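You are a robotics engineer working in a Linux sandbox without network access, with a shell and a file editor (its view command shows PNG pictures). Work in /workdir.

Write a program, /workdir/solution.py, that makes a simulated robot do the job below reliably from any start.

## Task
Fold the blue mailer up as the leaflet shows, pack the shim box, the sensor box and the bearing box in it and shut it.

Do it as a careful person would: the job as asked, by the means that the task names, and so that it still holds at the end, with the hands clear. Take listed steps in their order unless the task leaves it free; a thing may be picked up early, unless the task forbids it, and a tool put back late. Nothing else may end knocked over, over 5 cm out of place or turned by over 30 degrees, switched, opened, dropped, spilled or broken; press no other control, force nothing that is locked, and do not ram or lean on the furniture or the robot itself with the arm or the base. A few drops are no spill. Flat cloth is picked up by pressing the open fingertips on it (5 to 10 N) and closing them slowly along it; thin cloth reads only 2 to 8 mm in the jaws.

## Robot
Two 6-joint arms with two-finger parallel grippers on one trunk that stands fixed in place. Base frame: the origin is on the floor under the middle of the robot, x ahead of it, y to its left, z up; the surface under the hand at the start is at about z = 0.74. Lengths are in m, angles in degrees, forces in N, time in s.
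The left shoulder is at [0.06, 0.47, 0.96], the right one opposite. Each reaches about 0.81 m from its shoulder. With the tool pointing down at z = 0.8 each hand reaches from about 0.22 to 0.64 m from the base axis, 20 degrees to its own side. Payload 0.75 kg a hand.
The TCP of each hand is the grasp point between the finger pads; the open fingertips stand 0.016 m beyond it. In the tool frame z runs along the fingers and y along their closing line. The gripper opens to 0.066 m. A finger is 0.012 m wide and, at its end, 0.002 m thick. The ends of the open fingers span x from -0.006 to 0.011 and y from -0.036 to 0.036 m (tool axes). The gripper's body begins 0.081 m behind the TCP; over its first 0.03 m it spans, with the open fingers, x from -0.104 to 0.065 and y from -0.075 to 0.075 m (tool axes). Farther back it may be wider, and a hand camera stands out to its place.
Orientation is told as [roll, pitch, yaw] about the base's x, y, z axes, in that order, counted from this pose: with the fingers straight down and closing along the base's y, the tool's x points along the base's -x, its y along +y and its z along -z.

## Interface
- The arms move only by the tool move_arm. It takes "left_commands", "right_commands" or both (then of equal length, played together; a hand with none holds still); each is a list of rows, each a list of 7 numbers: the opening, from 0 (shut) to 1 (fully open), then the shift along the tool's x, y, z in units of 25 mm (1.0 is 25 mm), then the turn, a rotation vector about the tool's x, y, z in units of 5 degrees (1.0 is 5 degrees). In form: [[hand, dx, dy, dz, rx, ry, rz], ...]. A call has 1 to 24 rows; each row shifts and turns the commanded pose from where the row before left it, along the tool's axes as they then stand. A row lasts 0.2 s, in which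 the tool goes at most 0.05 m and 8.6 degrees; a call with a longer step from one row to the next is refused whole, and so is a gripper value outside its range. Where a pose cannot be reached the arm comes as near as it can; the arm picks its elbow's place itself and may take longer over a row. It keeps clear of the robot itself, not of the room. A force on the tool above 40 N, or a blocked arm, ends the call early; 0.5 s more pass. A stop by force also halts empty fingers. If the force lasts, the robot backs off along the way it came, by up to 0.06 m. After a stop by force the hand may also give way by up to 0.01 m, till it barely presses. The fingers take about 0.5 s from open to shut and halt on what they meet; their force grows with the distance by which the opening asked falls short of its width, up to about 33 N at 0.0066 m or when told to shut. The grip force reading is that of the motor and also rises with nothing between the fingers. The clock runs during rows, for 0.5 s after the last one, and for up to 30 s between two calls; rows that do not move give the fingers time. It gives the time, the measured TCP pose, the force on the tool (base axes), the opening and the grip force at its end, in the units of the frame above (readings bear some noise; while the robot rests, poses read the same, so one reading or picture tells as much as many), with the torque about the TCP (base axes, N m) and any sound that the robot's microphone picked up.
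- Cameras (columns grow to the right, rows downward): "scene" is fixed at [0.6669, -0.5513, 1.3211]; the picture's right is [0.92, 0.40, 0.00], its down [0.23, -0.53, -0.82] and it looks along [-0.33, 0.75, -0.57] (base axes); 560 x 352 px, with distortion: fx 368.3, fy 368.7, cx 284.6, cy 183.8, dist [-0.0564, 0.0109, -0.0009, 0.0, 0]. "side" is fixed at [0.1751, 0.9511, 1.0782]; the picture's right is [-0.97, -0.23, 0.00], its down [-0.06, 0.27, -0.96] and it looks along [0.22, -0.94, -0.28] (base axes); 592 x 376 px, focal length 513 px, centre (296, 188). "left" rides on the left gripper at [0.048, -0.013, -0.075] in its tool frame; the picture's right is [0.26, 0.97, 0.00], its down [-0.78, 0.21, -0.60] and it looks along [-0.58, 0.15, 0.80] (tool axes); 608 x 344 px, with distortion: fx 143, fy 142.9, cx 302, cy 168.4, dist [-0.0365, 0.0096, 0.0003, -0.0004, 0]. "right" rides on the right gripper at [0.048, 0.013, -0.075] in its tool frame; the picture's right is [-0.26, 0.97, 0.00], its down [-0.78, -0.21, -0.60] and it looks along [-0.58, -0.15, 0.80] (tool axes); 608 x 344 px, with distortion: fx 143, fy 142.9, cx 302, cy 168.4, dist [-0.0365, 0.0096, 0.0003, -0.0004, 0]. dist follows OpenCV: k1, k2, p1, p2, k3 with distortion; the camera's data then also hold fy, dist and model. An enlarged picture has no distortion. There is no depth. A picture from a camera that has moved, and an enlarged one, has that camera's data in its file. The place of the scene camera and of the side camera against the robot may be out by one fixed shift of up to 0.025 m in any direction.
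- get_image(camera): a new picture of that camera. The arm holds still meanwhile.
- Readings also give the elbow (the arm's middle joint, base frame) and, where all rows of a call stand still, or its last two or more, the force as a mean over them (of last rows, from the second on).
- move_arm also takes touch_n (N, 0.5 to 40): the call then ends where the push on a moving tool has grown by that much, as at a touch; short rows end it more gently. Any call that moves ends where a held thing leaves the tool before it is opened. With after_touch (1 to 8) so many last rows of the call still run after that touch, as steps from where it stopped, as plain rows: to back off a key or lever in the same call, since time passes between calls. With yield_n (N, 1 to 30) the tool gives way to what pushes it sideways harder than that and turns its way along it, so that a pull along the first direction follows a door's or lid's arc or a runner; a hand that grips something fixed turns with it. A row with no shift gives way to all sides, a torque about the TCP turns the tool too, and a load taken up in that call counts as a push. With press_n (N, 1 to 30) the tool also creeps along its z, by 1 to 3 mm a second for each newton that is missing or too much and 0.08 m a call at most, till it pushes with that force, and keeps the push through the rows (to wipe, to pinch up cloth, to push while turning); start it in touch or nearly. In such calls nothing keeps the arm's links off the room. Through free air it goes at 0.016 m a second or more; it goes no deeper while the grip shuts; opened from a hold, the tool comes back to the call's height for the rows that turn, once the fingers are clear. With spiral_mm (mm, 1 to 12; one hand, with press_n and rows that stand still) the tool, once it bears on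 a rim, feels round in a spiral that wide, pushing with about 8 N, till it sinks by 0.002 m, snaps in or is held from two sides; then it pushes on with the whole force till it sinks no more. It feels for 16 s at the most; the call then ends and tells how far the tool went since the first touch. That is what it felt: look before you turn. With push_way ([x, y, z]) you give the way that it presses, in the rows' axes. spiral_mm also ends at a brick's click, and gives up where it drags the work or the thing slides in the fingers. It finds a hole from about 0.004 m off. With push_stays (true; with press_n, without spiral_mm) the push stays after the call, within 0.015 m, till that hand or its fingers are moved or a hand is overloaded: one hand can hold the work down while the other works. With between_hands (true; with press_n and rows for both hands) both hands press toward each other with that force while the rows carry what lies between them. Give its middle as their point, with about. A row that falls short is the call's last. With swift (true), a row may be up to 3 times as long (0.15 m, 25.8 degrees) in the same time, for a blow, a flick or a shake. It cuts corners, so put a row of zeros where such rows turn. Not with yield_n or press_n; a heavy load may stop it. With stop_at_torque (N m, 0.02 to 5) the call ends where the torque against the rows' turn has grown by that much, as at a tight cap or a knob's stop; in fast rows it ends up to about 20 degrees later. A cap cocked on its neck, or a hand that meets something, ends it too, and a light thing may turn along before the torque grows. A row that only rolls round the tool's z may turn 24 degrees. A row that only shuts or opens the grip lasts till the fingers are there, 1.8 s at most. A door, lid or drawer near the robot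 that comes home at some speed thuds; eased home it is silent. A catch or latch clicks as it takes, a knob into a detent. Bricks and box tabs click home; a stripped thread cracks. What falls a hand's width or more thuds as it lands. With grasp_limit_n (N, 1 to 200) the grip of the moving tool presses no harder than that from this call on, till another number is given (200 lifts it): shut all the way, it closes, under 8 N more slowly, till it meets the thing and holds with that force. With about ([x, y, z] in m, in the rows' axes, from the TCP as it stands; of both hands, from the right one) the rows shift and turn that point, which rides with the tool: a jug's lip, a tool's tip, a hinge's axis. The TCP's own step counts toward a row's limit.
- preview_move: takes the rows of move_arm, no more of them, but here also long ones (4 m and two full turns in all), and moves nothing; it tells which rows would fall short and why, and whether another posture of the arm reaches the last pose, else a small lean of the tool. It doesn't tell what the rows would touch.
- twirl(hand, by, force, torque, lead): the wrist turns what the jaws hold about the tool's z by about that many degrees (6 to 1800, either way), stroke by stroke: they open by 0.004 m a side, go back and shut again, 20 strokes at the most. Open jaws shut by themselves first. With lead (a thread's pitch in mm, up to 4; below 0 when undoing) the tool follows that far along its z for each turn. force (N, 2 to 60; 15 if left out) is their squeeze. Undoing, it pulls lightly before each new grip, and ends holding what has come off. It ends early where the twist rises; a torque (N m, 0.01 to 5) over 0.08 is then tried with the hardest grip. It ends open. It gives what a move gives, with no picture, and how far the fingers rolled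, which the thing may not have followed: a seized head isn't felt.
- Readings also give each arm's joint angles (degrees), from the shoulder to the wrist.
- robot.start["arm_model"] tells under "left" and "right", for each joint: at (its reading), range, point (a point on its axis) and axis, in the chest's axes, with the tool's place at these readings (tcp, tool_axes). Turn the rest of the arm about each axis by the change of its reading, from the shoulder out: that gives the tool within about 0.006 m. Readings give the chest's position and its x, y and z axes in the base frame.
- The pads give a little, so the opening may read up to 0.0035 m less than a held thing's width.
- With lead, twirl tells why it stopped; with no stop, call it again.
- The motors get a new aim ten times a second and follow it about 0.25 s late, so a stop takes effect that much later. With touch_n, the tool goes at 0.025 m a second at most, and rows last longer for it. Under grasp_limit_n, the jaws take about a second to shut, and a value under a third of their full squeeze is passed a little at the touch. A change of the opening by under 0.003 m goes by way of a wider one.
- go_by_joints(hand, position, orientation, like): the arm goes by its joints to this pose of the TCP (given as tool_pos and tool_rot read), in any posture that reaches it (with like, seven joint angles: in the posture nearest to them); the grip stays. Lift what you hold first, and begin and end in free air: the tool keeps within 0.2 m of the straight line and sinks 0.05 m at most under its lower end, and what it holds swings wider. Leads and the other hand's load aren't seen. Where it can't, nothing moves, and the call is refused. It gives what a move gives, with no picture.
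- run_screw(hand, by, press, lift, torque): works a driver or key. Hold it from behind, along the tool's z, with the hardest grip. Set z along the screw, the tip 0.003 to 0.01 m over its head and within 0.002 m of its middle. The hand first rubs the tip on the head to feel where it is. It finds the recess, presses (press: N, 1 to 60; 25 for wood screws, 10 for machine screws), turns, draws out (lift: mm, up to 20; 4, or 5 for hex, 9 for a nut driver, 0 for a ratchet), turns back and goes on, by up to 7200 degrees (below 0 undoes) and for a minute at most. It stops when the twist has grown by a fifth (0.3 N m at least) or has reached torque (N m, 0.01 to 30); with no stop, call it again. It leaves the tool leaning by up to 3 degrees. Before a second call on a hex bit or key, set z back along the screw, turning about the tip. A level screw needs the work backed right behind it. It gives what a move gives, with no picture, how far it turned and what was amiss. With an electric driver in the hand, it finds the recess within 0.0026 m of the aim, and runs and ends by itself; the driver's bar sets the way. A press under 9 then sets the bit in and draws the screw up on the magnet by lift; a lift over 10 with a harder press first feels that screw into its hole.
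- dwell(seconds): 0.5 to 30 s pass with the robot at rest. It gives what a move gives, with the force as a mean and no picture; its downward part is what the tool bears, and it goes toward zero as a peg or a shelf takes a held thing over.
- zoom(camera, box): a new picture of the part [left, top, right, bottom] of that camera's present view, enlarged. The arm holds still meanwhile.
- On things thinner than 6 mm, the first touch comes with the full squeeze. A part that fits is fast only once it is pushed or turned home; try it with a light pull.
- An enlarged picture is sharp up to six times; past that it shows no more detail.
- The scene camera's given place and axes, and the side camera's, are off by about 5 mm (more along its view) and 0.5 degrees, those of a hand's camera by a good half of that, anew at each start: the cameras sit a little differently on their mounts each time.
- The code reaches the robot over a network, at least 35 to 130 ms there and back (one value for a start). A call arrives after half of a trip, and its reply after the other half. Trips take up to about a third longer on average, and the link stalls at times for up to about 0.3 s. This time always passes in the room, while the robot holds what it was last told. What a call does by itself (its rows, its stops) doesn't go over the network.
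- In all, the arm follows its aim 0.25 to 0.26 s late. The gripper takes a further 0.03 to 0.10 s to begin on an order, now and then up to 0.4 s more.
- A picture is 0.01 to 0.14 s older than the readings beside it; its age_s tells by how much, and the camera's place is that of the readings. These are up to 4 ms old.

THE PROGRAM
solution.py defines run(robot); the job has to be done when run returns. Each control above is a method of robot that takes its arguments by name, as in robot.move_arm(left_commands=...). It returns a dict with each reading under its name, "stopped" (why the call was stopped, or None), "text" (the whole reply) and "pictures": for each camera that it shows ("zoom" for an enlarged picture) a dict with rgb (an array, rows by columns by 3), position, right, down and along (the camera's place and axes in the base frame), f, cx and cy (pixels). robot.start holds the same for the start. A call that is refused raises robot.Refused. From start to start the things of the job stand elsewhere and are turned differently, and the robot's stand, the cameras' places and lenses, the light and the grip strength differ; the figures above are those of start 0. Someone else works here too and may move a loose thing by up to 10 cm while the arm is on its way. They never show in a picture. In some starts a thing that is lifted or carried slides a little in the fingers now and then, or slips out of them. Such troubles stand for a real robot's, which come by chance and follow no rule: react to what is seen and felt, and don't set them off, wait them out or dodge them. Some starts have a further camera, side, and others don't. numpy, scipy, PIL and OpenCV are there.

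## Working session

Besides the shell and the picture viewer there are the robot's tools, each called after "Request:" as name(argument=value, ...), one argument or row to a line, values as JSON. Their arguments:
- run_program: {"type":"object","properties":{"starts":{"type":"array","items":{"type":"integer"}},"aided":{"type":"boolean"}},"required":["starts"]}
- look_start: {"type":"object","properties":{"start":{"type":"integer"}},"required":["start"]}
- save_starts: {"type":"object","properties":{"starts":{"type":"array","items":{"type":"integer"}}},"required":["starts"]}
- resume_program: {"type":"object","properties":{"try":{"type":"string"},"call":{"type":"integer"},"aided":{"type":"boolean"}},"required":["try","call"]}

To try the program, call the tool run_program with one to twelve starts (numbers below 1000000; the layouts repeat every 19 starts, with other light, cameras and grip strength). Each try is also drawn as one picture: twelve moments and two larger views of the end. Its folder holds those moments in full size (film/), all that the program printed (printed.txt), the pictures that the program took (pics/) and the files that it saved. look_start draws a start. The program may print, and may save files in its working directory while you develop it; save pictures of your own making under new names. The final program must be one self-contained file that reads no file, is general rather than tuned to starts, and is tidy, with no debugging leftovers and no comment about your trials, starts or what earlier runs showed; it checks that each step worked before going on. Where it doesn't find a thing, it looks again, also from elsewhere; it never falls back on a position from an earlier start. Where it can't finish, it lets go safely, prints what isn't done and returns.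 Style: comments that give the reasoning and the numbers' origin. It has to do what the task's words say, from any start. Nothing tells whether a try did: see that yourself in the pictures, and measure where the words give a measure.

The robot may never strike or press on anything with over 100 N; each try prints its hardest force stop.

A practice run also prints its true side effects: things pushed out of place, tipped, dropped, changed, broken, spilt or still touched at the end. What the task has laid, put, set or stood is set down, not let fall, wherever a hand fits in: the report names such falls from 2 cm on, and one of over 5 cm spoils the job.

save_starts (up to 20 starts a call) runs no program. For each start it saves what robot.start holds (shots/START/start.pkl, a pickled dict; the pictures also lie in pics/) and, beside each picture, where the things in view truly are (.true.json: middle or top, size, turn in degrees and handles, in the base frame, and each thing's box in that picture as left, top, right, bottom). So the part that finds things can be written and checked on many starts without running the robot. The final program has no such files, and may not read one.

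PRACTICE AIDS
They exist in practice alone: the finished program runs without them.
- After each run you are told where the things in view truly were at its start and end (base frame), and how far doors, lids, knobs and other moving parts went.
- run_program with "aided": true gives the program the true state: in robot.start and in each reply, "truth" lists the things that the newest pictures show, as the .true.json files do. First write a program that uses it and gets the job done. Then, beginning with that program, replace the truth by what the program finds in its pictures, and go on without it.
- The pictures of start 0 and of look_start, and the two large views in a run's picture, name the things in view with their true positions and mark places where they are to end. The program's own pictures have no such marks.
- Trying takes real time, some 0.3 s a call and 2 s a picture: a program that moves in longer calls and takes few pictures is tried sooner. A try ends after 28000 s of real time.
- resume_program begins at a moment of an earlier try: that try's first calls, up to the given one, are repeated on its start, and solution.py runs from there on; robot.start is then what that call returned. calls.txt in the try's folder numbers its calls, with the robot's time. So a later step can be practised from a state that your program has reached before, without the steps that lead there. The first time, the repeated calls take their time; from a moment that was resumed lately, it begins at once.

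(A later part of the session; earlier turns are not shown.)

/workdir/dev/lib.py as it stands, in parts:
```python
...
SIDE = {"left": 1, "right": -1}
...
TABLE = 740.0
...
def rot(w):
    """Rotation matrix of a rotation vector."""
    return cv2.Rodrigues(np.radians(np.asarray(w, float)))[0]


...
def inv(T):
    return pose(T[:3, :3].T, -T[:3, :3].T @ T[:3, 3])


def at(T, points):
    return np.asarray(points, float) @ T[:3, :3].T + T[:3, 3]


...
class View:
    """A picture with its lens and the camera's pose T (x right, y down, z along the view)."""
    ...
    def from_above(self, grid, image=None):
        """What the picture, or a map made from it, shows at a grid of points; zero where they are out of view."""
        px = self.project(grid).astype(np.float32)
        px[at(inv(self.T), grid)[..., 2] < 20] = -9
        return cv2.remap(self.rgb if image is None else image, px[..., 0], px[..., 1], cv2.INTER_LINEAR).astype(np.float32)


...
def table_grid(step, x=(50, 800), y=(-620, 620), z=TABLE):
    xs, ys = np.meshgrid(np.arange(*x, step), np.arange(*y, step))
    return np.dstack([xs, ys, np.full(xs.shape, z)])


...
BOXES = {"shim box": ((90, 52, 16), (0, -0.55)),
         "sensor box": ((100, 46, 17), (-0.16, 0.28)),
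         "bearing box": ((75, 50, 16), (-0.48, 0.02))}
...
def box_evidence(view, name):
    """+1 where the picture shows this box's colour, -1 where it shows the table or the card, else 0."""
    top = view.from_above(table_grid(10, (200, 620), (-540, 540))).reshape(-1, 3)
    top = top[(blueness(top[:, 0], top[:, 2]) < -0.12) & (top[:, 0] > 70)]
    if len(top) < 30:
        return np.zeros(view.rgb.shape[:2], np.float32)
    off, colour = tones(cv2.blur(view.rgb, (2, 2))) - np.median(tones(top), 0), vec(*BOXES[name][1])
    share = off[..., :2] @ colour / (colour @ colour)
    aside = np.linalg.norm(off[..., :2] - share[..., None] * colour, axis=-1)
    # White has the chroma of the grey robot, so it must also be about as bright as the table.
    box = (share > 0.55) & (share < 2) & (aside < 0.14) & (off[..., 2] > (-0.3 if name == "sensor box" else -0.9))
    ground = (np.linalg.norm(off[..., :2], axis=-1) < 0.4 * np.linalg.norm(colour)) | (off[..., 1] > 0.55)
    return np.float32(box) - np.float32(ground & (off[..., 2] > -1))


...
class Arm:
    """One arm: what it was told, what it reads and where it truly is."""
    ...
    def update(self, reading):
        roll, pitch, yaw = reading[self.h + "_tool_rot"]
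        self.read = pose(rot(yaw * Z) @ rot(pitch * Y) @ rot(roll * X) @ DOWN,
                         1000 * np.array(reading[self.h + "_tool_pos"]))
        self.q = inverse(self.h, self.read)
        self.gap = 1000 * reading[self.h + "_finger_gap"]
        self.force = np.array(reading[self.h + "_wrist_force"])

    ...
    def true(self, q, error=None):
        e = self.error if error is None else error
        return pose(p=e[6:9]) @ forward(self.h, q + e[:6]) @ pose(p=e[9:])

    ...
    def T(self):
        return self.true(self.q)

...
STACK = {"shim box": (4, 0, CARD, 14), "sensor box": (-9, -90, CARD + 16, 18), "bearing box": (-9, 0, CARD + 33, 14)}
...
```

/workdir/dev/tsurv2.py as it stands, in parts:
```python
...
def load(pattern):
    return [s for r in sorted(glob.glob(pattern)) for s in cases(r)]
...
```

```bash
cd /workdir; cat dev/harness.py | head -120; cat dev/show.sh; ls runs | tail -30; grep -h "stray" runs/079_start35/out.txt | tail -20 | cut -c1-220
```

```text
# ================= development only =================
import pickle, os, sys, time, copy
np.set_printoptions(precision=1,suppress=True,linewidth=200)
class Spy:
    def __init__(s,robot,n=0):
        s.robot=robot; s.start=robot.start; s.Refused=robot.Refused; s.n=n; s.log=[]; s.last=robot.start; s.rig=None; s.tag=''; s.things={}; s.see(robot.start)
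    def see(s,r):
        for t in r.get('truth',[]): s.things[t['name']]=dict(t,n=s.n)
    def __getattr__(s,name):
        f=getattr(s.robot,name)
        def call(**k):
            r=f(**k); s.n+=1; s.see(r)
            if 'clock' in r: s.last=r
            elif 'truth' in r: s.last=dict(s.last,truth=r['truth'])
            e=dict(n=s.n,name=name,k=k,r=dict(r),tag=s.tag)
            if name=='move_arm' or name=='dwell': e['r'].pop('pictures',None)
            if s.rig: e['arms']={h:dict(a.__dict__) for h,a in s.rig.arms.items()}; e['scene_fix']=np.eye(4); e['fix']=getattr(s.rig,'fix',np.eye(4))
            s.log.append(e)
            for line in r.get('text','').split('\n'):
                if 'clock' in r and not line.startswith(('left_','right_','chest','clock')) and 'joints allow' not in line and 'stops so far' not in line: say('   [%d] TEXT'%s.n,line[:90])
            return r
        return call
_out=None
def say(*a):
    global _out
    if _out is None: _out=open('out.txt','w')
    print(*a,file=_out,flush=True)
SHORT={'front wall':'F','back wall':'B','lid':'lid','tuck flap':'tuck'}
for _s in ('left','right'):
    for _k,_v in (('front ear','fe'),('back ear','be'),('outer wall','out'),('wall top','top'),('inner wall','in'),('lid wing','wing')): SHORT[_s+' '+_k]=_s[0].upper()+_v
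def truth(rig,only=None):
    tr={t['name']:t for t in rig.robot.last.get('truth',[])}; o=[]
    if 'blue mailer' in tr: m=tr['blue mailer']; o.append('M(%d,%d,%d y%d t%s)'%(*(1000*np.array(m['centre'])-[0,0,741]),wrap(m['yaw']+90),m['tilt']))
    for k,v in SHORT.items():
        t=tr.get('blue mailer '+k)
        if t and (only is None and abs(t['now'])>1.6 or only and v in only.split()): o.append('%s=%d'%(v,round(t['now'])))
    return ' '.join(o)
def checkpoint(name,rig,**state):
    d={k:v for k,v in rig.__dict__.items() if k!='robot'}
    pickle.dump(dict(n=rig.robot.n,arms={h:a.__dict__ for h,a in rig.arms.items()},rig={k:v for k,v in d.items() if k!='arms'},state=state,start0=rig.robot.start0,things=rig.robot.things,last={k:v for k,v in rig.robot.last.items() if k!='pictures'}),open('ck_%s.pkl'%name,'wb'))
def begin(robot,ck=None):
    spy=Spy(robot)
    if ck is None:
        rig=Rig(spy); spy.start0={k:v for k,v in robot.start['pictures'].items()}; state={}
    else:
        c=min((pickle.load(open(k,'rb')) for k in ck.split(',')),key=lambda c:sum(np.linalg.norm(c['arms'][h]['read'][:3,3]-1000*np.array(robot.start[h+'_tool_pos'])) for h in SIDE)); rig=Rig.__new__(Rig); rig.__dict__.update(c['rig']); rig.robot=spy; rig.arms={}
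        for h,d in c['arms'].items(): a=Arm.__new__(Arm); a.part=tip(); a.__dict__.update(d); rig.arms[h]=a
        spy.n=c['n']; spy.start0=c['start0']; state=c['state']; spy.things=c.get('things',{})
    spy.rig=rig
    return rig,state
def run(robot):
    rig,state=begin(robot,CK)
    try: experiment(rig,**state)
    except Exception:
        import traceback; say(traceback.format_exc()[-700:])
    say('END t%.0f'%rig.robot.last['clock'],truth(rig,'F B lid tuck Lwing Rwing'),'| all:',{SHORT[k]:round(t['now']) for k in SHORT for t in [rig.robot.things.get('blue mailer '+k)] if t}); boxes_now(rig)
    pickle.dump(rig.robot.log,open('log.pkl','wb'))
PIV={'back wall':(56.5,0),'front wall':(-56.5,0),'lid':(129.5,0),'tuck flap':(239.3,0)}
for _h,_s in SIDE.items():
    for _k,_v in (('front ear',(-93.8,90)),('back ear',(93.8,90)),('outer wall',(0,93.2)),('wall top',(0,166.2)),('inner wall',(0,173.1)),('lid wing',(182.9,82.2))): PIV[_h+' '+_k]=(_v[0],_v[1]*_s)
_LAST=dict(T=np.eye(4),angles={})
def true_mailer(reply,angles=None):
    tr={t['name']:t for t in reply.get('truth',[])}; m=tr.get('blue mailer'); M=Mailer(np.eye(4))
    M.angles.update(angles or _LAST['angles'])
    seen={k:tr['blue mailer '+k] for k in PIV if 'blue mailer '+k in tr}
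    for k,t in seen.items(): M.angles[k]=t['now']
    def known(k): return k=='floor' or k in seen and known(PANELS[k][0])
    ks=[k for k in seen if known(PANELS[k][0])]
    A=np.array([vec(0,0,1)]*bool(m)+[at(M.frame(PANELS[k][0]),(*PIV[k],1.5)) for k in ks]); Bp=1000*np.array(([m['centre']] if m else [])+[seen[k]['pivot'] for k in ks])
    M.seen=list(seen); M.known=bool(m) or len(ks)>1
    if not M.known: M.T=_LAST['T']; return M
    f=lambda x:np.r_[(at(on_table(*x),A)-Bp)[:,:2].ravel(),wrap(x[2]-m['yaw']-90) if m else 0]
    M.T=on_table(*least_squares(f,[*Bp[0,:2],m['yaw']+90 if m else 0]).x); _LAST.update(T=M.T,angles=dict(M.angles)); return M
def true_place(rig): return true_mailer(rig.robot.last).T
def aided(rig): return 'truth' in rig.robot.last
TR=dict(m=None,hands='lr',only=None)
DRY=False
def trace(rig,tag):
    s=tag+' #%d t%.0f'%(rig.robot.n,rig.robot.last['clock']); I=inv(rig.fix@true_place(rig)) if aided(rig) else inv(TR['m'].T)
    for h in SIDE:
        if h[0] in TR['hands']:
            a=rig[h]; p=a.part; s+=' %s%s e%s'%(h[0],np.round(at(I@a.T,p)).astype(int),np.round(at(I@a.aim,p)-at(I@a.T,p)).astype(int))
    say('  '+' '.join(s.split()).replace('[ ','['),truth(rig,TR['only']))
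def revive(d):
    m=Mailer(np.eye(4)); m.__dict__.update(d); TR['m']=m; return m
def begun(rig,m,boxes):
    TR['m']=m; rig.fix=m.T@inv(true_place(rig)) if aided(rig) else np.eye(4)
def stage(rig,m,boxes,what,attempt):
    say('STAGE %s (%d) #%d t%.0f at(%.0f,%.0f,%.0f)'%(what,attempt,rig.robot.n,rig.robot.last['clock'],*m.T[:2,3],heading(m.T)))
    if rig.robot.last['clock']>TR.get('until',1500) or attempt>2: raise SystemError('enough')
    checkpoint(str(rig.robot.n),rig,m=m.__dict__,boxes=boxes)
    N='L' if 'left' in what else 'R'
    TR['only']='B lid Lbe' if 'back wall' in what else 'F Lfe' if 'front wall' in what else 'F B lid' if 'packed' in what else 'F B %sfe %sbe'%(N,N) if 'ears' in what else 'F B %sout %stop %sin'%(N,N,N) if 'latched' in what else 'F B lid tuck Lwing Rwing'
def mishap(rig,trouble):
    import traceback
    say('MISHAP #%d'%rig.robot.n,trouble,'in',' '.join('%s:%d'%(f.name,f.lineno) for f in traceback.extract_tb(trouble.__traceback__)[2:] if f.name not in('move','row','<listcomp>','<dictcomp>'))); trace(rig,'at')
def note(rig,m,new,stray,met):
    L=rig.robot.log; k=0
    while k<len(L) and L[-1-k]['name']=='get_image' and 'prior' not in L[-1-k]: L[-1-k].update(prior=(m.T.copy(),dict(m.angles),set(m.latched)),tag='survey',fit=(new.T,dict(new.angles))); k+=1
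    s='  seen #%d stray %.2f met %d moved %s'%(rig.robot.n,stray,met,np.round(apart(m.T,new.T)[[0,1,5]]).astype(int))
    if aided(rig):
        t=true_mailer(dict(truth=[x for e in L[-max(k,1):] for x in e['r'].get('truth',[])]),new.angles)
        s+=' err %s '%(apart(rig.fix@t.T,new.T)[[0,1,5]] if t.known else '?')+' '.join('%s%.0f:%+.0f'%(SHORT[k],a,new.angles[k]-a) for k,a in t.angles.items() if abs(new.angles[k]-a)>4)
    else: s+=' '+' '.join('%s=%.0f'%(SHORT[k],a) for k,a in new.angles.items() if abs(a-m.angles[k])>4)
    say(s)
def note_box(rig,name,box,match):
    t=rig.robot.things.get(name); s='  box #%d %s %.2f (%.0f,%.0f,%.0f)'%(rig.robot.n,name[:4],match,*box[:2,3],heading(box))
    if t: s+=' err (%.0f %.0f %.0f)'%(*(box[:2,3]-at(rig.fix,1000*np.array(t['centre']))[:2]),(heading(box)-t['yaw']+90)%180-90)
    say(s)
def boxes_now(rig):
    I=inv(true_place(rig)); say('  boxes',[(t['name'][:4],np.round(at(I,1000*np.array(t['centre']))).astype(int).tolist(),round(wrap(t['yaw']+heading(I))),t['tilt']) for k,t in rig.robot.things.items() if k in BOXES])
#!/bin/bash
# show.sh run start from-pattern to-pattern : compact slice of out.txt
sed -n "/$3/,/$4/p" /workdir/runs/$1_start$2/out.txt | grep -v "box #" | sed 's/ stray / s/; s/ moved \[[^]]*\]//; s/  */ /g' | cut -c1-${W:-170}
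077_start23
077_start24
077_start25
077_start26
077_start27
077_start28
077_start29
077_start30
078_start19
078_start21
078_start25
078_start26
078_start28
078_start29
078_start30
078_start31
078_start32
078_start33
079_start34
079_start35
079_start36
079_start37
079_start38
079_start39
079_start40
079_start41
079_start42
079_start43
079_start44
079_start46
  seen #307 stray 0.08 met 178 moved [0 1 0] err [-0.   0.9 -0.1] 
  seen #324 stray 0.08 met 455 moved [-1  0  0] err [ 0.2  0.7 -0. ] 
  seen #333 stray 0.06 met 205 moved [0 1 0] err [-0.4  0.5  0. ] 
  seen #352 stray 0.10 met 107 moved [ 1 -1  0] err [ 0.2  1.  -0.1] 
  seen #363 stray 0.09 met 218 moved [0 0 0] err [0.3 1.1 0.1] Ltop10:-7 Lin11:+6
  seen #381 stray 0.07 met 501 moved [0 1 0] err [-0.3  1.3  0.1] Ltop81:-8 Lin98:+4
  seen #390 stray 0.10 met 214 moved [ 1 -1  0] err [-0.9  1.4  0.2] Ltop81:-8 Lin98:+4
  seen #410 stray 0.04 met 111 moved [1 0 0] err [-0.7 -0.   0.1] Ltop81:-8 Lin98:+4
  seen #427 stray 0.04 met 99 moved [0 0 0] err [-0.4  0.4  0.1] Ltop81:-9 Lin98:+4
  seen #438 stray 0.09 met 255 moved [ 0 -1  0] err [-0.5 -0.2 -0.2] Ltop81:-9 Lin98:+4
  seen #457 stray 0.10 met 532 moved [0 2 1] err [-0.9  1.2  0.2] Ltop81:-9 Lin98:+4 Rout90:+4 Rtop80:-11 Rin99:+5
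  seen #480 stray 0.15 met 529 moved [0 0 0] err [-0.8  1.3  0.2] Ltop81:-9 Lin98:+4 Rout90:+4 Rtop80:-11 Rin99:+5
  seen #503 stray 0.15 met 537 moved [-3  1  1] err [-0.4  0.9  0.1] Ltop81:-8 Lin98:+4 Rtop80:-11 Rin99:+5
  seen #526 stray 0.14 met 534 moved [0 0 0] err [-0.4  1.1  0.2] Ltop81:-8 Lin98:+4 Rtop80:-11 Rin99:+5
  seen #544 stray 0.22 met 572 moved [-11  -3   0] err [-0.3  0.9 -0.2] Ltop81:-9 Lin98:+4 Rtop80:-11 Rin99:+5
  seen #562 stray 0.25 met 590 moved [-8  1  0] err [-0.4  0.8 -0.2] Lwing102:-4 Ltop81:-9 Lin98:+4 Rtop80:-11 Rin99:+5
  seen #565 stray 0.21 met 621 moved [-8  1  0] err [-0.4  1.1 -0.1] Lwing102:-11 Ltop81:-9 Lin98:+4 Rwing102:-13 Rtop80:-11 Rin99:+5
  seen #568 stray 0.27 met 573 moved [0 0 0] err [-0.5  0.8 -0.1] Lwing102:-12 Ltop81:-9 Lin98:+4 Rwing102:-14 Rtop80:-11 Rin99:+5
  seen #571 stray 0.19 met 729 moved [0 0 0] err [-0.5  1.2 -0.4] Lwing102:-13 Ltop81:-9 Lin98:+4 Rwing102:-18 Rtop80:-11 Rin99:+5
  seen #574 stray 0.28 met 564 moved [ 0 -1  0] err [-0.2  0.2 -0.3] Lwing102:-14 Ltop81:-9 Lin98:+4 Rwing102:-19 Rtop80:-11 Rin99:+5
```

```bash
cd /workdir; python3 - <<'E'
import glob,re,numpy as np
rows=[]
for f in sorted(glob.glob('runs/07[5-9]_*/out.txt')):
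    st=''
    for l in open(f):
        if l.startswith('STAGE'): st=l[6:30]
        m=re.search(r'stray ([\d.]+) met (\d+).*err \[([^\]]*)\]',l)
        if m: rows.append((float(m[1]),int(m[2]),np.abs(np.array(m[3].split(),float)).max(),f[5:17],st,l.strip()[-90:]))
print(len(rows))
print('high stray')
for r in sorted(rows,reverse=True)[:22]: print(r[:2],round(r[2],1),r[3],r[4])
print('high err')
for r in sorted(rows,key=lambda r:-r[2])[:10]: print(r[:2],round(r[2],1),r[3],r[4])
print('low met')
for r in sorted(rows,key=lambda r:r[1])[:8]: print(r[:2],round(r[2],1),r[3],r[4])
E
ls runs/079_start35/pics | tail -8
```

```text
1237
high stray
(0.38, 13) 16.4 077_start19/ the left ears in (0) #25
(0.35, 14) 17.2 077_start25/ the right ears in (0) #3
(0.34, 20) 19.3 077_start25/ the left ears in (0) #33
(0.34, 18) 15.8 077_start29/ the right ears in (0) #3
(0.34, 9) 16.6 077_start29/ the left ears in (0) #32
(0.31, 16) 16.9 077_start21/ the left ears in (0) #31
(0.28, 564) 0.3 079_start35/ the right lid wing folde
(0.27, 573) 0.8 079_start35/ the right lid wing folde
(0.25, 590) 0.8 079_start35/ the right lid wing folde
(0.23, 506) 2.8 076_start23/ the lid shut (0) #550 t9
(0.22, 572) 0.9 079_start35/ the left lid wing folded
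(0.22, 403) 0.5 076_start23/ the lid shut (0) #550 t9
(0.21, 621) 1.1 079_start35/ the right lid wing folde
(0.21, 501) 2.5 076_start23/ the lid shut (0) #550 t9
(0.21, 328) 7.9 077_start25/ the left wall latched (2
(0.21, 111) 5.4 077_start25/ the left wall latched (2
(0.19, 729) 1.2 079_start35/ the right lid wing folde
(0.19, 252) 5.1 077_start25/ the left wall latched (2
(0.19, 51) 58.2 076_start26/ the left ears in (0) #25
(0.17, 625) 0.7 079_start42/ the right lid wing folde
(0.15, 537) 0.9 079_start35/ the sensor box packed (0
(0.15, 529) 1.3 079_start35/ the shim box packed (0) 
high err
(0.19, 51) 58.2 076_start26/ the left ears in (0) #25
(0.15, 98) 37.8 076_start26/ the left ears in (0) #25
(0.06, 178) 27.8 076_start26/ the left ears in (0) #25
(0.1, 167) 23.4 076_start26/ the left ears in (0) #25
(0.06, 214) 21.6 076_start25/ the left ears in (0) #32
(0.34, 20) 19.3 077_start25/ the left ears in (0) #33
(0.35, 14) 17.2 077_start25/ the right ears in (0) #3
(0.31, 16) 16.9 077_start21/ the left ears in (0) #31
(0.34, 9) 16.6 077_start29/ the left ears in (0) #32
(0.38, 13) 16.4 077_start19/ the left ears in (0) #25
low met
(0.11, 6) 0.5 079_start41/ the left wall latched (0
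(0.34, 9) 16.6 077_start29/ the left ears in (0) #32
(0.38, 13) 16.4 077_start19/ the left ears in (0) #25
(0.35, 14) 17.2 077_start25/ the right ears in (0) #3
(0.31, 16) 16.9 077_start21/ the left ears in (0) #31
(0.02, 16) 0.5 077_start21/ the left wall latched (0
(0.03, 16) 1.1 077_start24/ the left wall latched (0
(0.34, 18) 15.8 077_start29/ the right ears in (0) #3
622_left.json
622_left.png
623_right.json
623_right.png
625_left.json
625_left.png
626_right.json
626_right.png
```

```bash
cd /workdir; ls runs/079_start35/pics | grep png | tail -14 | tr '\n' ' '; python3 - <<'E'
import cv2,numpy as np,glob
f=sorted(glob.glob('runs/079_start35/pics/*.png'))[-2:]
cv2.imwrite('v/a.png',np.hstack([cv2.imread(x) for x in f]))
E
```

```text
575_left.png 576_right.png 594_left.png 595_right.png 613_left.png 614_right.png 616_left.png 617_right.png 619_left.png 620_right.png 622_left.png 623_right.png 625_left.png 626_right.png 
```

View /workdir/v/a.png

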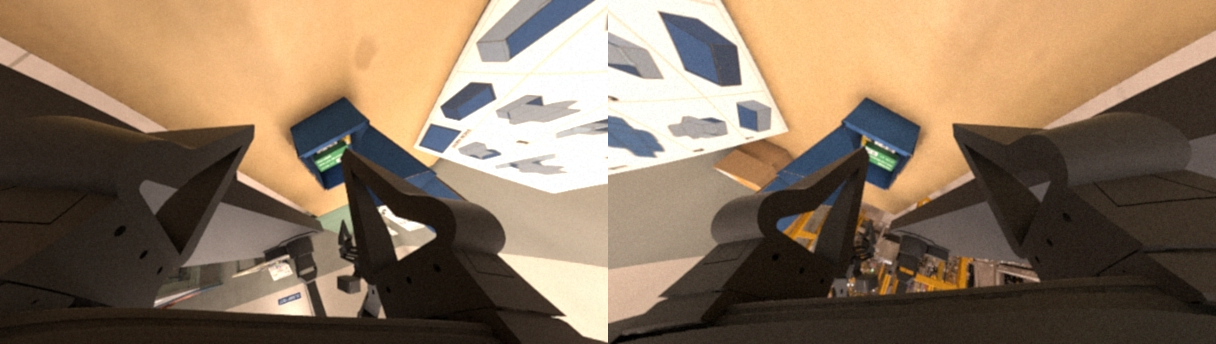

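```bash
cd /workdir; grep -E "box #|STAGE|MISHAP|picked" runs/079_start37/out.txt | cut -c1-150 | head -24; python3 - <<'E'
import json,glob,numpy as np
P={}
for f in glob.glob('shots/*/pics/*scene.true.json')+glob.glob('shots/*/*scene.true.json'):
    d=json.load(open(f)); d=d if isinstance(d,list) else d.get('things',d)
    for t in d:
        if 'centre' in t and not t['name'].startswith('blue mailer '): P.setdefault(t['name'],[]).append(t['centre'])
for k,v in P.items():
    v=1000*np.array(v); print(k,len(v),v.min(0).round(),v.max(0).round())
E
```

```text
STAGE the back wall raised (0) #28 t35 at(314,-27,-17)
  box #33 bear 0.81 (438,-356,84) err (-2 0 -2)
  picked gap 49.4 #38 t46 l[-105 359 219] e[2 -1 0] r[213 -279 30] e[1 1 1] M(314,-28,0 y-17 t0) B=0 lid=0
  box #46 sens 0.95 (444,292,47) err (0 2 0)
  picked gap 0.0 #52 t67 l[33 344 7] e[-2 0 0] r[246 -358 110] e[-3 0 -4] M(314,-28,0 y-17 t0) Lbe=0
  box #55 sens 0.00 (367,458,-168) err (-168 194 -42)
  box #57 sens 0.00 (124,360,-29) err (-411 97 -83)
MISHAP #57 the right hand cannot reach [ 656. -239.  864.] in park:1626 find_box:1556 travel:772
STAGE the back wall raised (1) #67 t94 at(314,-26,-17)
  box #72 shim 0.79 (278,218,13) err (0 1 0)
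  picked gap 51.5 #78 t107 l[-108 225 29] e[1 -1 1] r[-38 -204 150] e[3 4 0] M(314,-28,0 y-17 t0) Lbe=0
STAGE the back wall upright (0) #130 t202 at(405,5,-1)
STAGE the front wall raised (0) #179 t286 at(400,7,1)
STAGE the front wall upright (0) #219 t358 at(411,2,1)
STAGE the left ears in (0) #271 t445 at(417,3,-3)
STAGE the right ears in (0) #310 t534 at(417,3,-4)
STAGE the left wall latched (0) #349 t623 at(416,4,-3)
STAGE the right wall latched (0) #423 t742 at(416,1,-4)
STAGE the shim box packed (0) #497 t860 at(417,4,-3)
  box #499 shim 0.86 (290,381,-0) err (0 2 -0)
  picked gap 51.5 #506 t873 l[-147 370 29] e[0 0 0] r[-37 -203 151] e[0 1 -1] M(417,4,0 y-3 t0) F=84 B=84 lid=-15
  box #513 shim 0.38 (424,3,174) err (-0 -1 -3)
STAGE the sensor box packed (0) #517 t893 at(417,4,-3)
MISHAP #517 the right hand cannot reach [ 644. -190.  880.] in pack:1678 find_box:1556 travel:772
blue mailer 19 [238. -91. 741.] [338. 156. 741.]
shim box 19 [214. 121. 748.] [516. 478. 748.]
sensor box 19 [241. 224. 748.] [570. 497. 748.]
bearing box 19 [ 226. -428.  748.] [ 523. -179.  748.]
```

```bash
cd /workdir/dev; python3 - <<'E'
import pickle,cv2,numpy as np
L=pickle.load(open('../runs/079_start37/log.pkl','rb'))
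ims=[]
for e in L:
    if e['name']=='get_image' and e['n'] in (46,55,57,58,59):
        c=e['k']['camera']; im=e['r']['pictures'][c]['rgb'][...,::-1]; print(e['n'],c,[(t['name'],t['centre']) for t in e['r'].get('truth',[]) if 'box' in t['name']]); ims.append(cv2.resize(im,(608,344)))
for e in L[44:60]: print(e['n'],e['name'],e['k'].get('camera'))
while len(ims)<4: ims.append(0*ims[0])
cv2.imwrite('../v/a.png',np.vstack([np.hstack(ims[:2]),np.hstack(ims[2:4])]))
E
```

```text
46 left [('shim box', [0.276, 0.217, 0.748]), ('sensor box', [0.442, 0.291, 0.748]), ('bearing box', [0.443, -0.437, 0.748])]
55 left [('shim box', [0.276, 0.217, 0.748]), ('sensor box', [0.533, 0.264, 0.748]), ('bearing box', [0.443, -0.437, 0.748])]
57 left [('shim box', [0.276, 0.217, 0.748]), ('sensor box', [0.533, 0.264, 0.748]), ('bearing box', [0.443, -0.437, 0.748])]
45 move_arm None
46 get_image left
47 move_arm None
48 move_arm None
49 move_arm None
50 move_arm None
51 move_arm None
52 move_arm None
53 move_arm None
54 move_arm None
55 get_image left
56 move_arm None
57 get_image left
58 move_arm None
59 move_arm None
60 move_arm None
```

View /workdir/v/a.png

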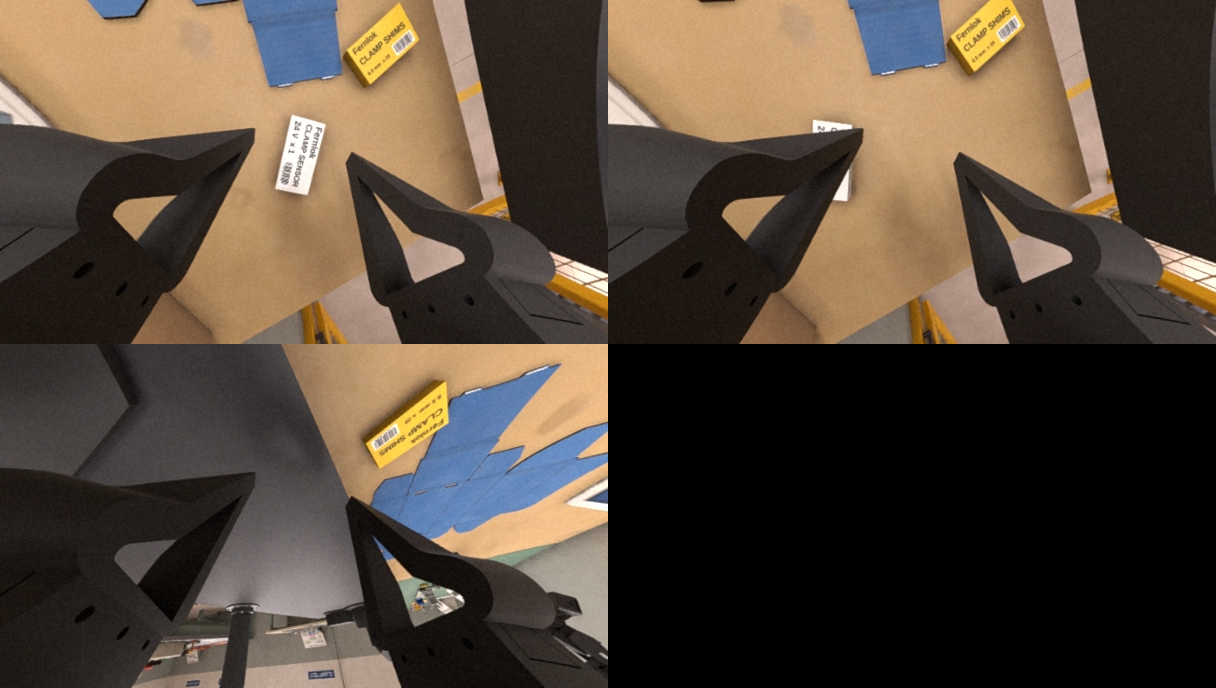

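```bash
cd /workdir/dev; cat > fp.py <<'E'
from lib import *
import pickle,glob,sys
def scores(view,name):
    (length, width, height), step = BOXES[name][0], 5
    grid = table_grid(step,(105,715),(-655,655), TABLE + height)
    top=view.from_above(grid,box_evidence(view,name)); top=top/np.maximum(np.abs(top),1); S=[]
    for yaw in range(0, 180, 12):
        x, y = np.moveaxis(np.abs(step * (np.dstack(np.meshgrid(range(27), range(27))) - 13) @ rot(yaw * Z)[:2, :2]), -1, 0)
        beyond = np.maximum(x - length / 2, y - width / 2)
        inside, ring = np.float32(beyond < 0), np.float32((beyond > 9) & (beyond < 22))
        S.append(np.maximum(cv2.matchTemplate(top, inside / inside.sum(), cv2.TM_CCORR), 0)* cv2.matchTemplate(top, -ring / ring.sum(), cv2.TM_CCORR))
    return np.max(S,0),grid[13:-13,13:-13,:2]
out=[]
for f in sorted(glob.glob('../runs/07[89]_*/log.pkl'))[int(sys.argv[1])::2]:
    L=pickle.load(open(f,'rb')); things={}; k=0
    for e in L:
        for t in e['r'].get('truth',[]): things[t['name']]=t
        if e['name']!='get_image' or e['n']<28: continue
        c=e['k']['camera']
        k+=1
        if 'prior' in e and k%5: continue
        v=View(e['r']['pictures'][c])
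        if c in SIDE:
            a=Arm.__new__(Arm); a.__dict__.update(e['arms'][c]); v.T=a.T@a.mount
        for name in BOXES:
            if name not in things or things[name]['centre'][2]>0.7495: continue
            S,g=scores(v,name); p=1000*np.array(things[name]['centre'][:2]); d=np.linalg.norm(g-p,axis=-1)
            F=np.where(d>90,S,0); i=np.unravel_index(F.argmax(),F.shape)
            F2=np.where((g[...,0]>190)&(g[...,0]<620)&(abs(g[...,1])<560),F,0); j=np.unravel_index(F2.argmax(),F.shape)
            out.append((f[8:19],e['n'],c,name,np.where(d<25,S,0).max(),p,F[i],g[i],F2[j],g[j]))
pickle.dump(out,open('/tmp/fp%s.pkl'%sys.argv[1],'wb'))
E
(time timeout 500 python3 fp.py 0 & timeout 500 python3 fp.py 1; wait) 2>&1 | tail -5
python3 - <<'E'
import pickle,numpy as np
o=pickle.load(open('/tmp/fp0.pkl','rb'))+pickle.load(open('/tmp/fp1.pkl','rb'))
for name in ('shim box','sensor box','bearing box'):
    r=[x for x in o if x[3]==name]; print(name,len(r),'false all pct',np.percentile([x[6] for x in r],[50,90,99,100]).round(2),'restricted',np.percentile([x[8] for x in r],[50,90,99,100]).round(2))
    for x in sorted(r,key=lambda x:-x[8])[:8 if name=='sensor box' else 3]: print('   ',x[:3],round(float(x[8]),2),x[9],'true',round(float(x[4]),2),x[5])
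    for c in ('scene','left','right'): print('  true',c,np.percentile([x[4] for x in r if x[2]==c],[5,25,50,75]).round(2))
E
```

```text
real	0m42.507s
user	0m37.937s
sys	0m3.530s
shim box 802 false all pct [0.   0.01 0.07 0.12] restricted [0.   0.   0.04 0.07]
    ('079_start43', 283, 'scene') 0.07 [425. 545.] true 0.41 [289. 376.]
    ('078_start21', 365, 'scene') 0.07 [595. 555.] true 0.0 [231. 360.]
    ('078_start21', 155, 'scene') 0.07 [600. 555.] true 0.0 [231. 360.]
  true scene [0.   0.03 0.4  0.74]
  true left [0.   0.   0.   0.41]
  true right [0.   0.   0.35 0.51]
sensor box 848 false all pct [0.16 0.28 0.39 0.45] restricted [0.06 0.18 0.31 0.36]
    ('078_start31', 30, 'left') 0.36 [615.  15.] true 0.99 [324. 417.]
    ('078_start33', 381, 'right') 0.32 [ 210. -255.] true 0.0 [504. 437.]
    ('078_start31', 31, 'right') 0.32 [615. -70.] true 0.0 [324. 417.]
    ('078_start33', 213, 'right') 0.32 [ 205. -255.] true 0.01 [504. 437.]
    ('078_start33', 342, 'right') 0.32 [ 205. -255.] true 0.01 [504. 437.]
    ('078_start33', 171, 'left') 0.31 [205. 265.] true 0.0 [504. 437.]
    ('078_start33', 265, 'right') 0.31 [ 205. -260.] true 0.01 [504. 437.]
    ('078_start25', 30, 'left') 0.31 [ 615. -100.] true 0.82 [461. 358.]
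  true scene [0.   0.35 0.6  0.95]
  true left [0.   0.   0.   0.83]
  true right [0.   0.   0.01 0.2 ]
bearing box 904 false all pct [0.   0.08 0.14 0.16] restricted [0.   0.07 0.14 0.16]
    ('078_start30', 542, 'left') 0.16 [ 330. -505.] true 0.59 [ 191. -429.]
    ('078_start30', 29, 'scene') 0.16 [ 230. -530.] true 0.0 [ 261. -254.]
    ('078_start30', 564, 'left') 0.15 [ 450. -505.] true 0.47 [ 191. -429.]
  true scene [0.   0.16 0.73 0.83]
  true left [0.   0.   0.   0.59]
  true right [0.   0.   0.   0.23]
```

```bash
cd /workdir/dev; cat > inside.py <<'E'
from lib import *
import pickle,glob,re
R=[]
for f in sorted(glob.glob('../runs/079_*/log.pkl')):
    L={e['n']:e for e in pickle.load(open(f,'rb'))}; lines=open(f.replace('log.pkl','out.txt')).read().split('\n'); st=None
    for i,l in enumerate(lines):
        m=re.match(r'STAGE the (\w+ box) packed \(\d\) #(\d+)',l)
        if m: st=m[1]; ck=pickle.load(open(f.replace('log.pkl','ck_%s.pkl'%m[2]),'rb')); setd=False
        elif l.startswith('STAGE'): st=None
        if 'set gap' in l: setd=True
        m=re.match(r'  box #(\d+)',l)
        if m and st and setd:
            e=L[int(m[1])]; c=e['k']['camera']; v=View(e['r']['pictures'][c]); a=Arm.__new__(Arm); a.__dict__.update(e['arms'][c]); v.T=a.T@a.mount
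            t=[t for t in e['r']['truth'] if t['name']==st]
            R.append((f[8:19],st,v,ck['state']['m']['T'],e['fix'],t[0] if t else None,l))
pickle.dump(R,open('/tmp/inside.pkl','wb'))
ims=[]
for run,name,v,T,fix,t,l in R[:12]:
    e=box_evidence(v,name); im=v.rgb[...,::-1].copy(); ev=np.dstack([(e<0)*160,(e>0)*255,0*e]).astype(np.uint8)
    ims.append(np.hstack([im[:250,170:430],ev[:250,170:430]])); print(run,l)
cv2.imwrite('../v/a.png',np.vstack([np.hstack(ims[i:i+3]) for i in range(0,12,3)]))
E
python3 inside.py
```

```text
Traceback (most recent call last):
  File "/workdir/dev/inside.py", line 8, in <module>
    if m: st=m[1]; ck=pickle.load(open(f.replace('log.pkl','ck_%s.pkl'%m[2]),'rb')); setd=False
                                  ~~~~^^^^^^^^^^^^^^^^^^^^^^^^^^^^^^^^^^^^^^^^^^^^
FileNotFoundError: [Errno 2] No such file or directory: '../runs/079_start37/ck_545.pkl'
```

View /workdir/v/a.png

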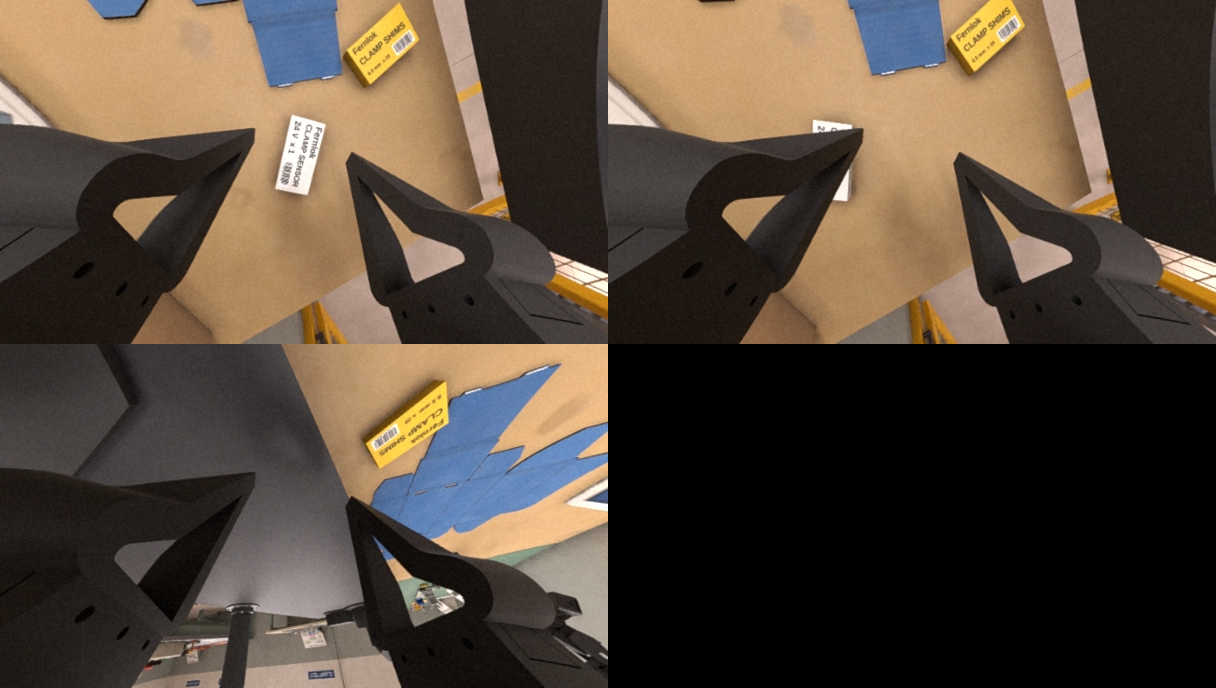

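```bash
cd /workdir/dev; sed -i "s/packed \\\\(\\\\d\\\\) #/packed \\\\(0\\\\) #/" inside.py; grep -n "re.match(r'STAGE" inside.py; python3 inside.py
```

```text
7:        m=re.match(r'STAGE the (\w+ box) packed \(0\) #(\d+)',l)
079_start34   box #533 shim 0.28 (419,6,-2) err (-2 3 0)
079_start34   box #554 sens 0.42 (405,5,89) err (0 0 0)
079_start34   box #573 bear 0.26 (405,-2,14) err (-0 -8 15)
079_start35   box #476 shim 0.16 (377,9,4) err (-40 -1 4)
079_start35   box #498 sens 0.48 (402,8,90) err (-0 0 -0)
079_start35   box #522 bear 0.25 (404,8,0) err (0 -1 -1)
079_start36   box #542 shim 0.36 (423,-5,172) err (-1 -0 -4)
079_start36   box #561 sens 0.36 (407,-2,88) err (0 -0 1)
079_start36   box #585 bear 0.22 (407,-1,-2) err (-0 -2 0)
079_start37   box #513 shim 0.38 (424,3,174) err (-0 -1 -3)
079_start38   box #499 shim 0.36 (429,-6,3) err (-4 -1 0)
079_start38   box #520 sens 0.36 (411,0,93) err (-1 0 -1)
```

View /workdir/v/a.png

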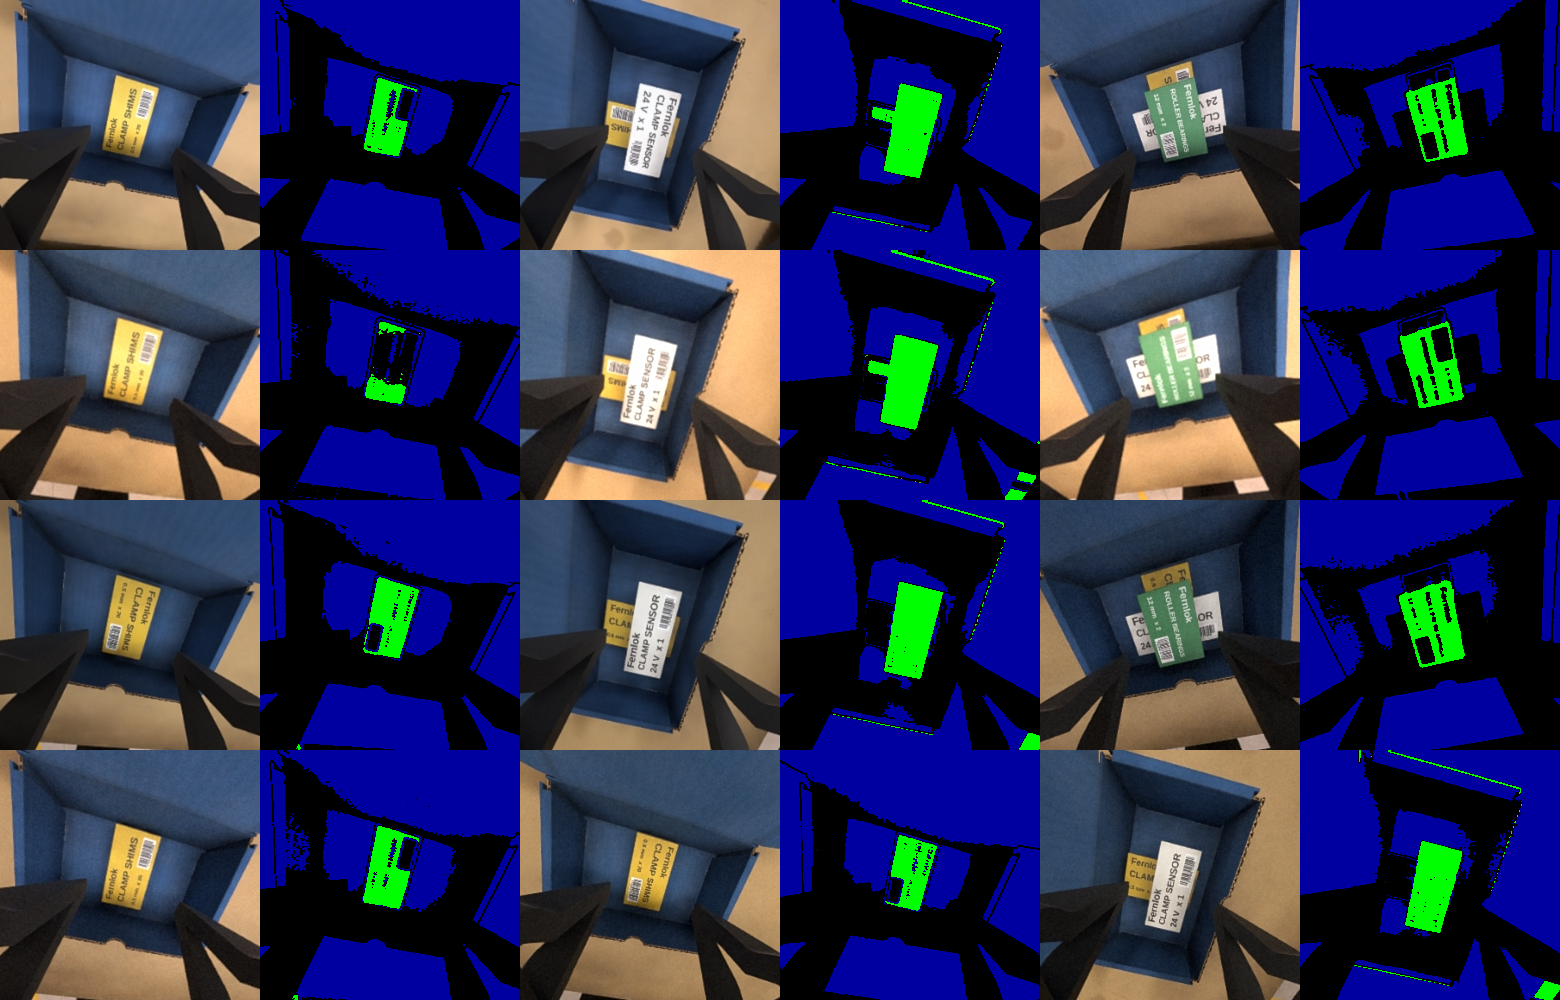

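```bash
cd /workdir/dev; cat > inside2.py <<'E'
from lib import *
import pickle,lib,inspect
src=inspect.getsource(lib.box_evidence).replace('aside < 0.14','aside < (0.25 if name == "shim box" else 0.14)'); exec(src)
R=pickle.load(open('/tmp/inside.pkl','rb'))
def pts(v,T,name):
    grid=table_grid(2,(-60,60),(-90,90),STACK[name][2]+BOXES[name][0][2])
    seen=v.from_above(at(T,grid.reshape(-1,3)).reshape(grid.shape),box_evidence(v,name))>0.5
    seen=cv2.morphologyEx(np.uint8(seen),cv2.MORPH_OPEN,np.ones((3,3)))
    return grid[seen>0]
for run,name,v,T,fix,t,l in sorted(R,key=lambda r:r[1]):
    p=pts(v,T,name); c=at(inv(T)@fix,1000*np.array(t['centre']))
    nxt={'shim box':'sensor box','sensor box':'bearing box','bearing box':None}[name]
    print(run[-2:],name[:4],4*len(p),p.min(0)[:2],p.max(0)[:2],'true',c[:2].round(),'next',nxt and 4*len(pts(v,T,nxt)))
E
grep -n "def table_grid" -A8 ../src/*.py | cut -d- -f3-; grep -n "def from_above" -A10 ../src/b_camera.py; python3 inside2.py
```

```text
    xs, ys = np.meshgrid(np.arange(*x, step), np.arange(*y, step))
    return np.dstack([xs, ys, np.full(xs.shape, z)])


def spot_blank(view, near=None):
    """Rough pose of the flat blank and the share of it that agrees: the outline's best match in the
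    picture seen from above. Blue counts for a pose inside the outline and against it outside, table
    colour the other way round, and whatever hides the table (the dark arms) not at all."""
50:    def from_above(self, grid, image=None):
51-        """What the picture, or a map made from it, shows at a grid of points; zero where they are out of view."""
52-        px = self.project(grid).astype(np.float32)
53-        px[at(inv(self.T), grid)[..., 2] < 20] = -9
54-        return cv2.remap(self.rgb if image is None else image, px[..., 0], px[..., 1], cv2.INTER_LINEAR).astype(np.float32)
55-
56-
57-def steepest(level, allowed, steps, reach, least):
58-    """Offset of the strongest rise along each profile, to a fraction of a pixel, and whether there is one."""
59-    rise = np.zeros_like(level)
60-    rise[:, 2:-2] = level[:, 4:] - level[:, :-4]
34 bear 2240 [-46. -24.] [26. 22.] true [-9.  0.] next None
35 bear 2568 [-46. -26.] [28. 22.] true [-9. -1.] next None
36 bear 2560 [-46. -24.] [26. 24.] true [-9.  1.] next None
38 bear 2492 [-48. -24.] [26. 24.] true [-11.   0.] next None
39 bear 2464 [-44. -24.] [28. 24.] true [-7.  2.] next None
40 bear 3044 [-46. -26.] [26. 24.] true [-9. -0.] next None
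41 bear 2260 [-44. -26.] [30. 22.] true [-7. -1.] next None
42 bear 2380 [-46. -30.] [26. 18.] true [-9. -5.] next None
43 bear 2344 [-44. -26.] [28. 22.] true [-8. -1.] next None
44 bear 2348 [-44. -24.] [30. 24.] true [-7.  1.] next None
46 bear 2388 [-46. -24.] [26. 22.] true [-7. -1.] next None
34 sens 4880 [-34. -48.] [36. 50.] true [-12.   0.] next 0
35 sens 5036 [-36. -50.] [34. 50.] true [-12.  -1.] next 0
36 sens 4680 [-36. -50.] [12. 50.] true [-12.   0.] next 0
38 sens 4468 [-36. -46.] [10. 52.] true [-12.   2.] next 0
39 sens 5148 [-36. -50.] [34. 52.] true [-13.   2.] next 0
40 sens 3896 [-28. -50.] [18. 48.] true [-6. -1.] next 0
41 sens 4972 [-32. -48.] [38. 52.] true [-8.  0.] next 0
42 sens 4736 [-36. -50.] [12. 50.] true [-11.  -1.] next 0
43 sens 4612 [-34. -52.] [14. 48.] true [-9. -3.] next 0
44 sens 5144 [-34. -50.] [38. 52.] true [-11.   1.] next 0
46 sens 4664 [-34. -48.] [12. 52.] true [-10.   2.] next 0
34 shim 2924 [-38. -24.] [48. 22.] true [ 5. -1.] next 336
35 shim 1396 [-40. -22.] [46. 24.] true [3. 1.] next 388
36 shim 3328 [-38. -26.] [48. 22.] true [ 5. -1.] next 144
37 shim 3220 [-36. -24.] [50. 24.] true [ 7. -0.] next 332
38 shim 2896 [-36. -26.] [48. 20.] true [ 8. -4.] next 120
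39 shim 3244 [-40. -24.] [46. 24.] true [2. 1.] next 356
40 shim 3504 [-40. -24.] [48. 26.] true [ 4. -1.] next 60
41 shim 3184 [-38. -24.] [48. 24.] true [6. 1.] next 332
42 shim 2264 [-40. -24.] [44. 22.] true [ 3. -2.] next 156
43 shim 2696 [-38. -24.] [46. 22.] true [ 4. -1.] next 136
44 shim 3388 [-40. -24.] [48. 24.] true [ 4. -1.] next 352
46 shim 2724 [-36. -24.] [48. 24.] true [7. 1.] next 136
```

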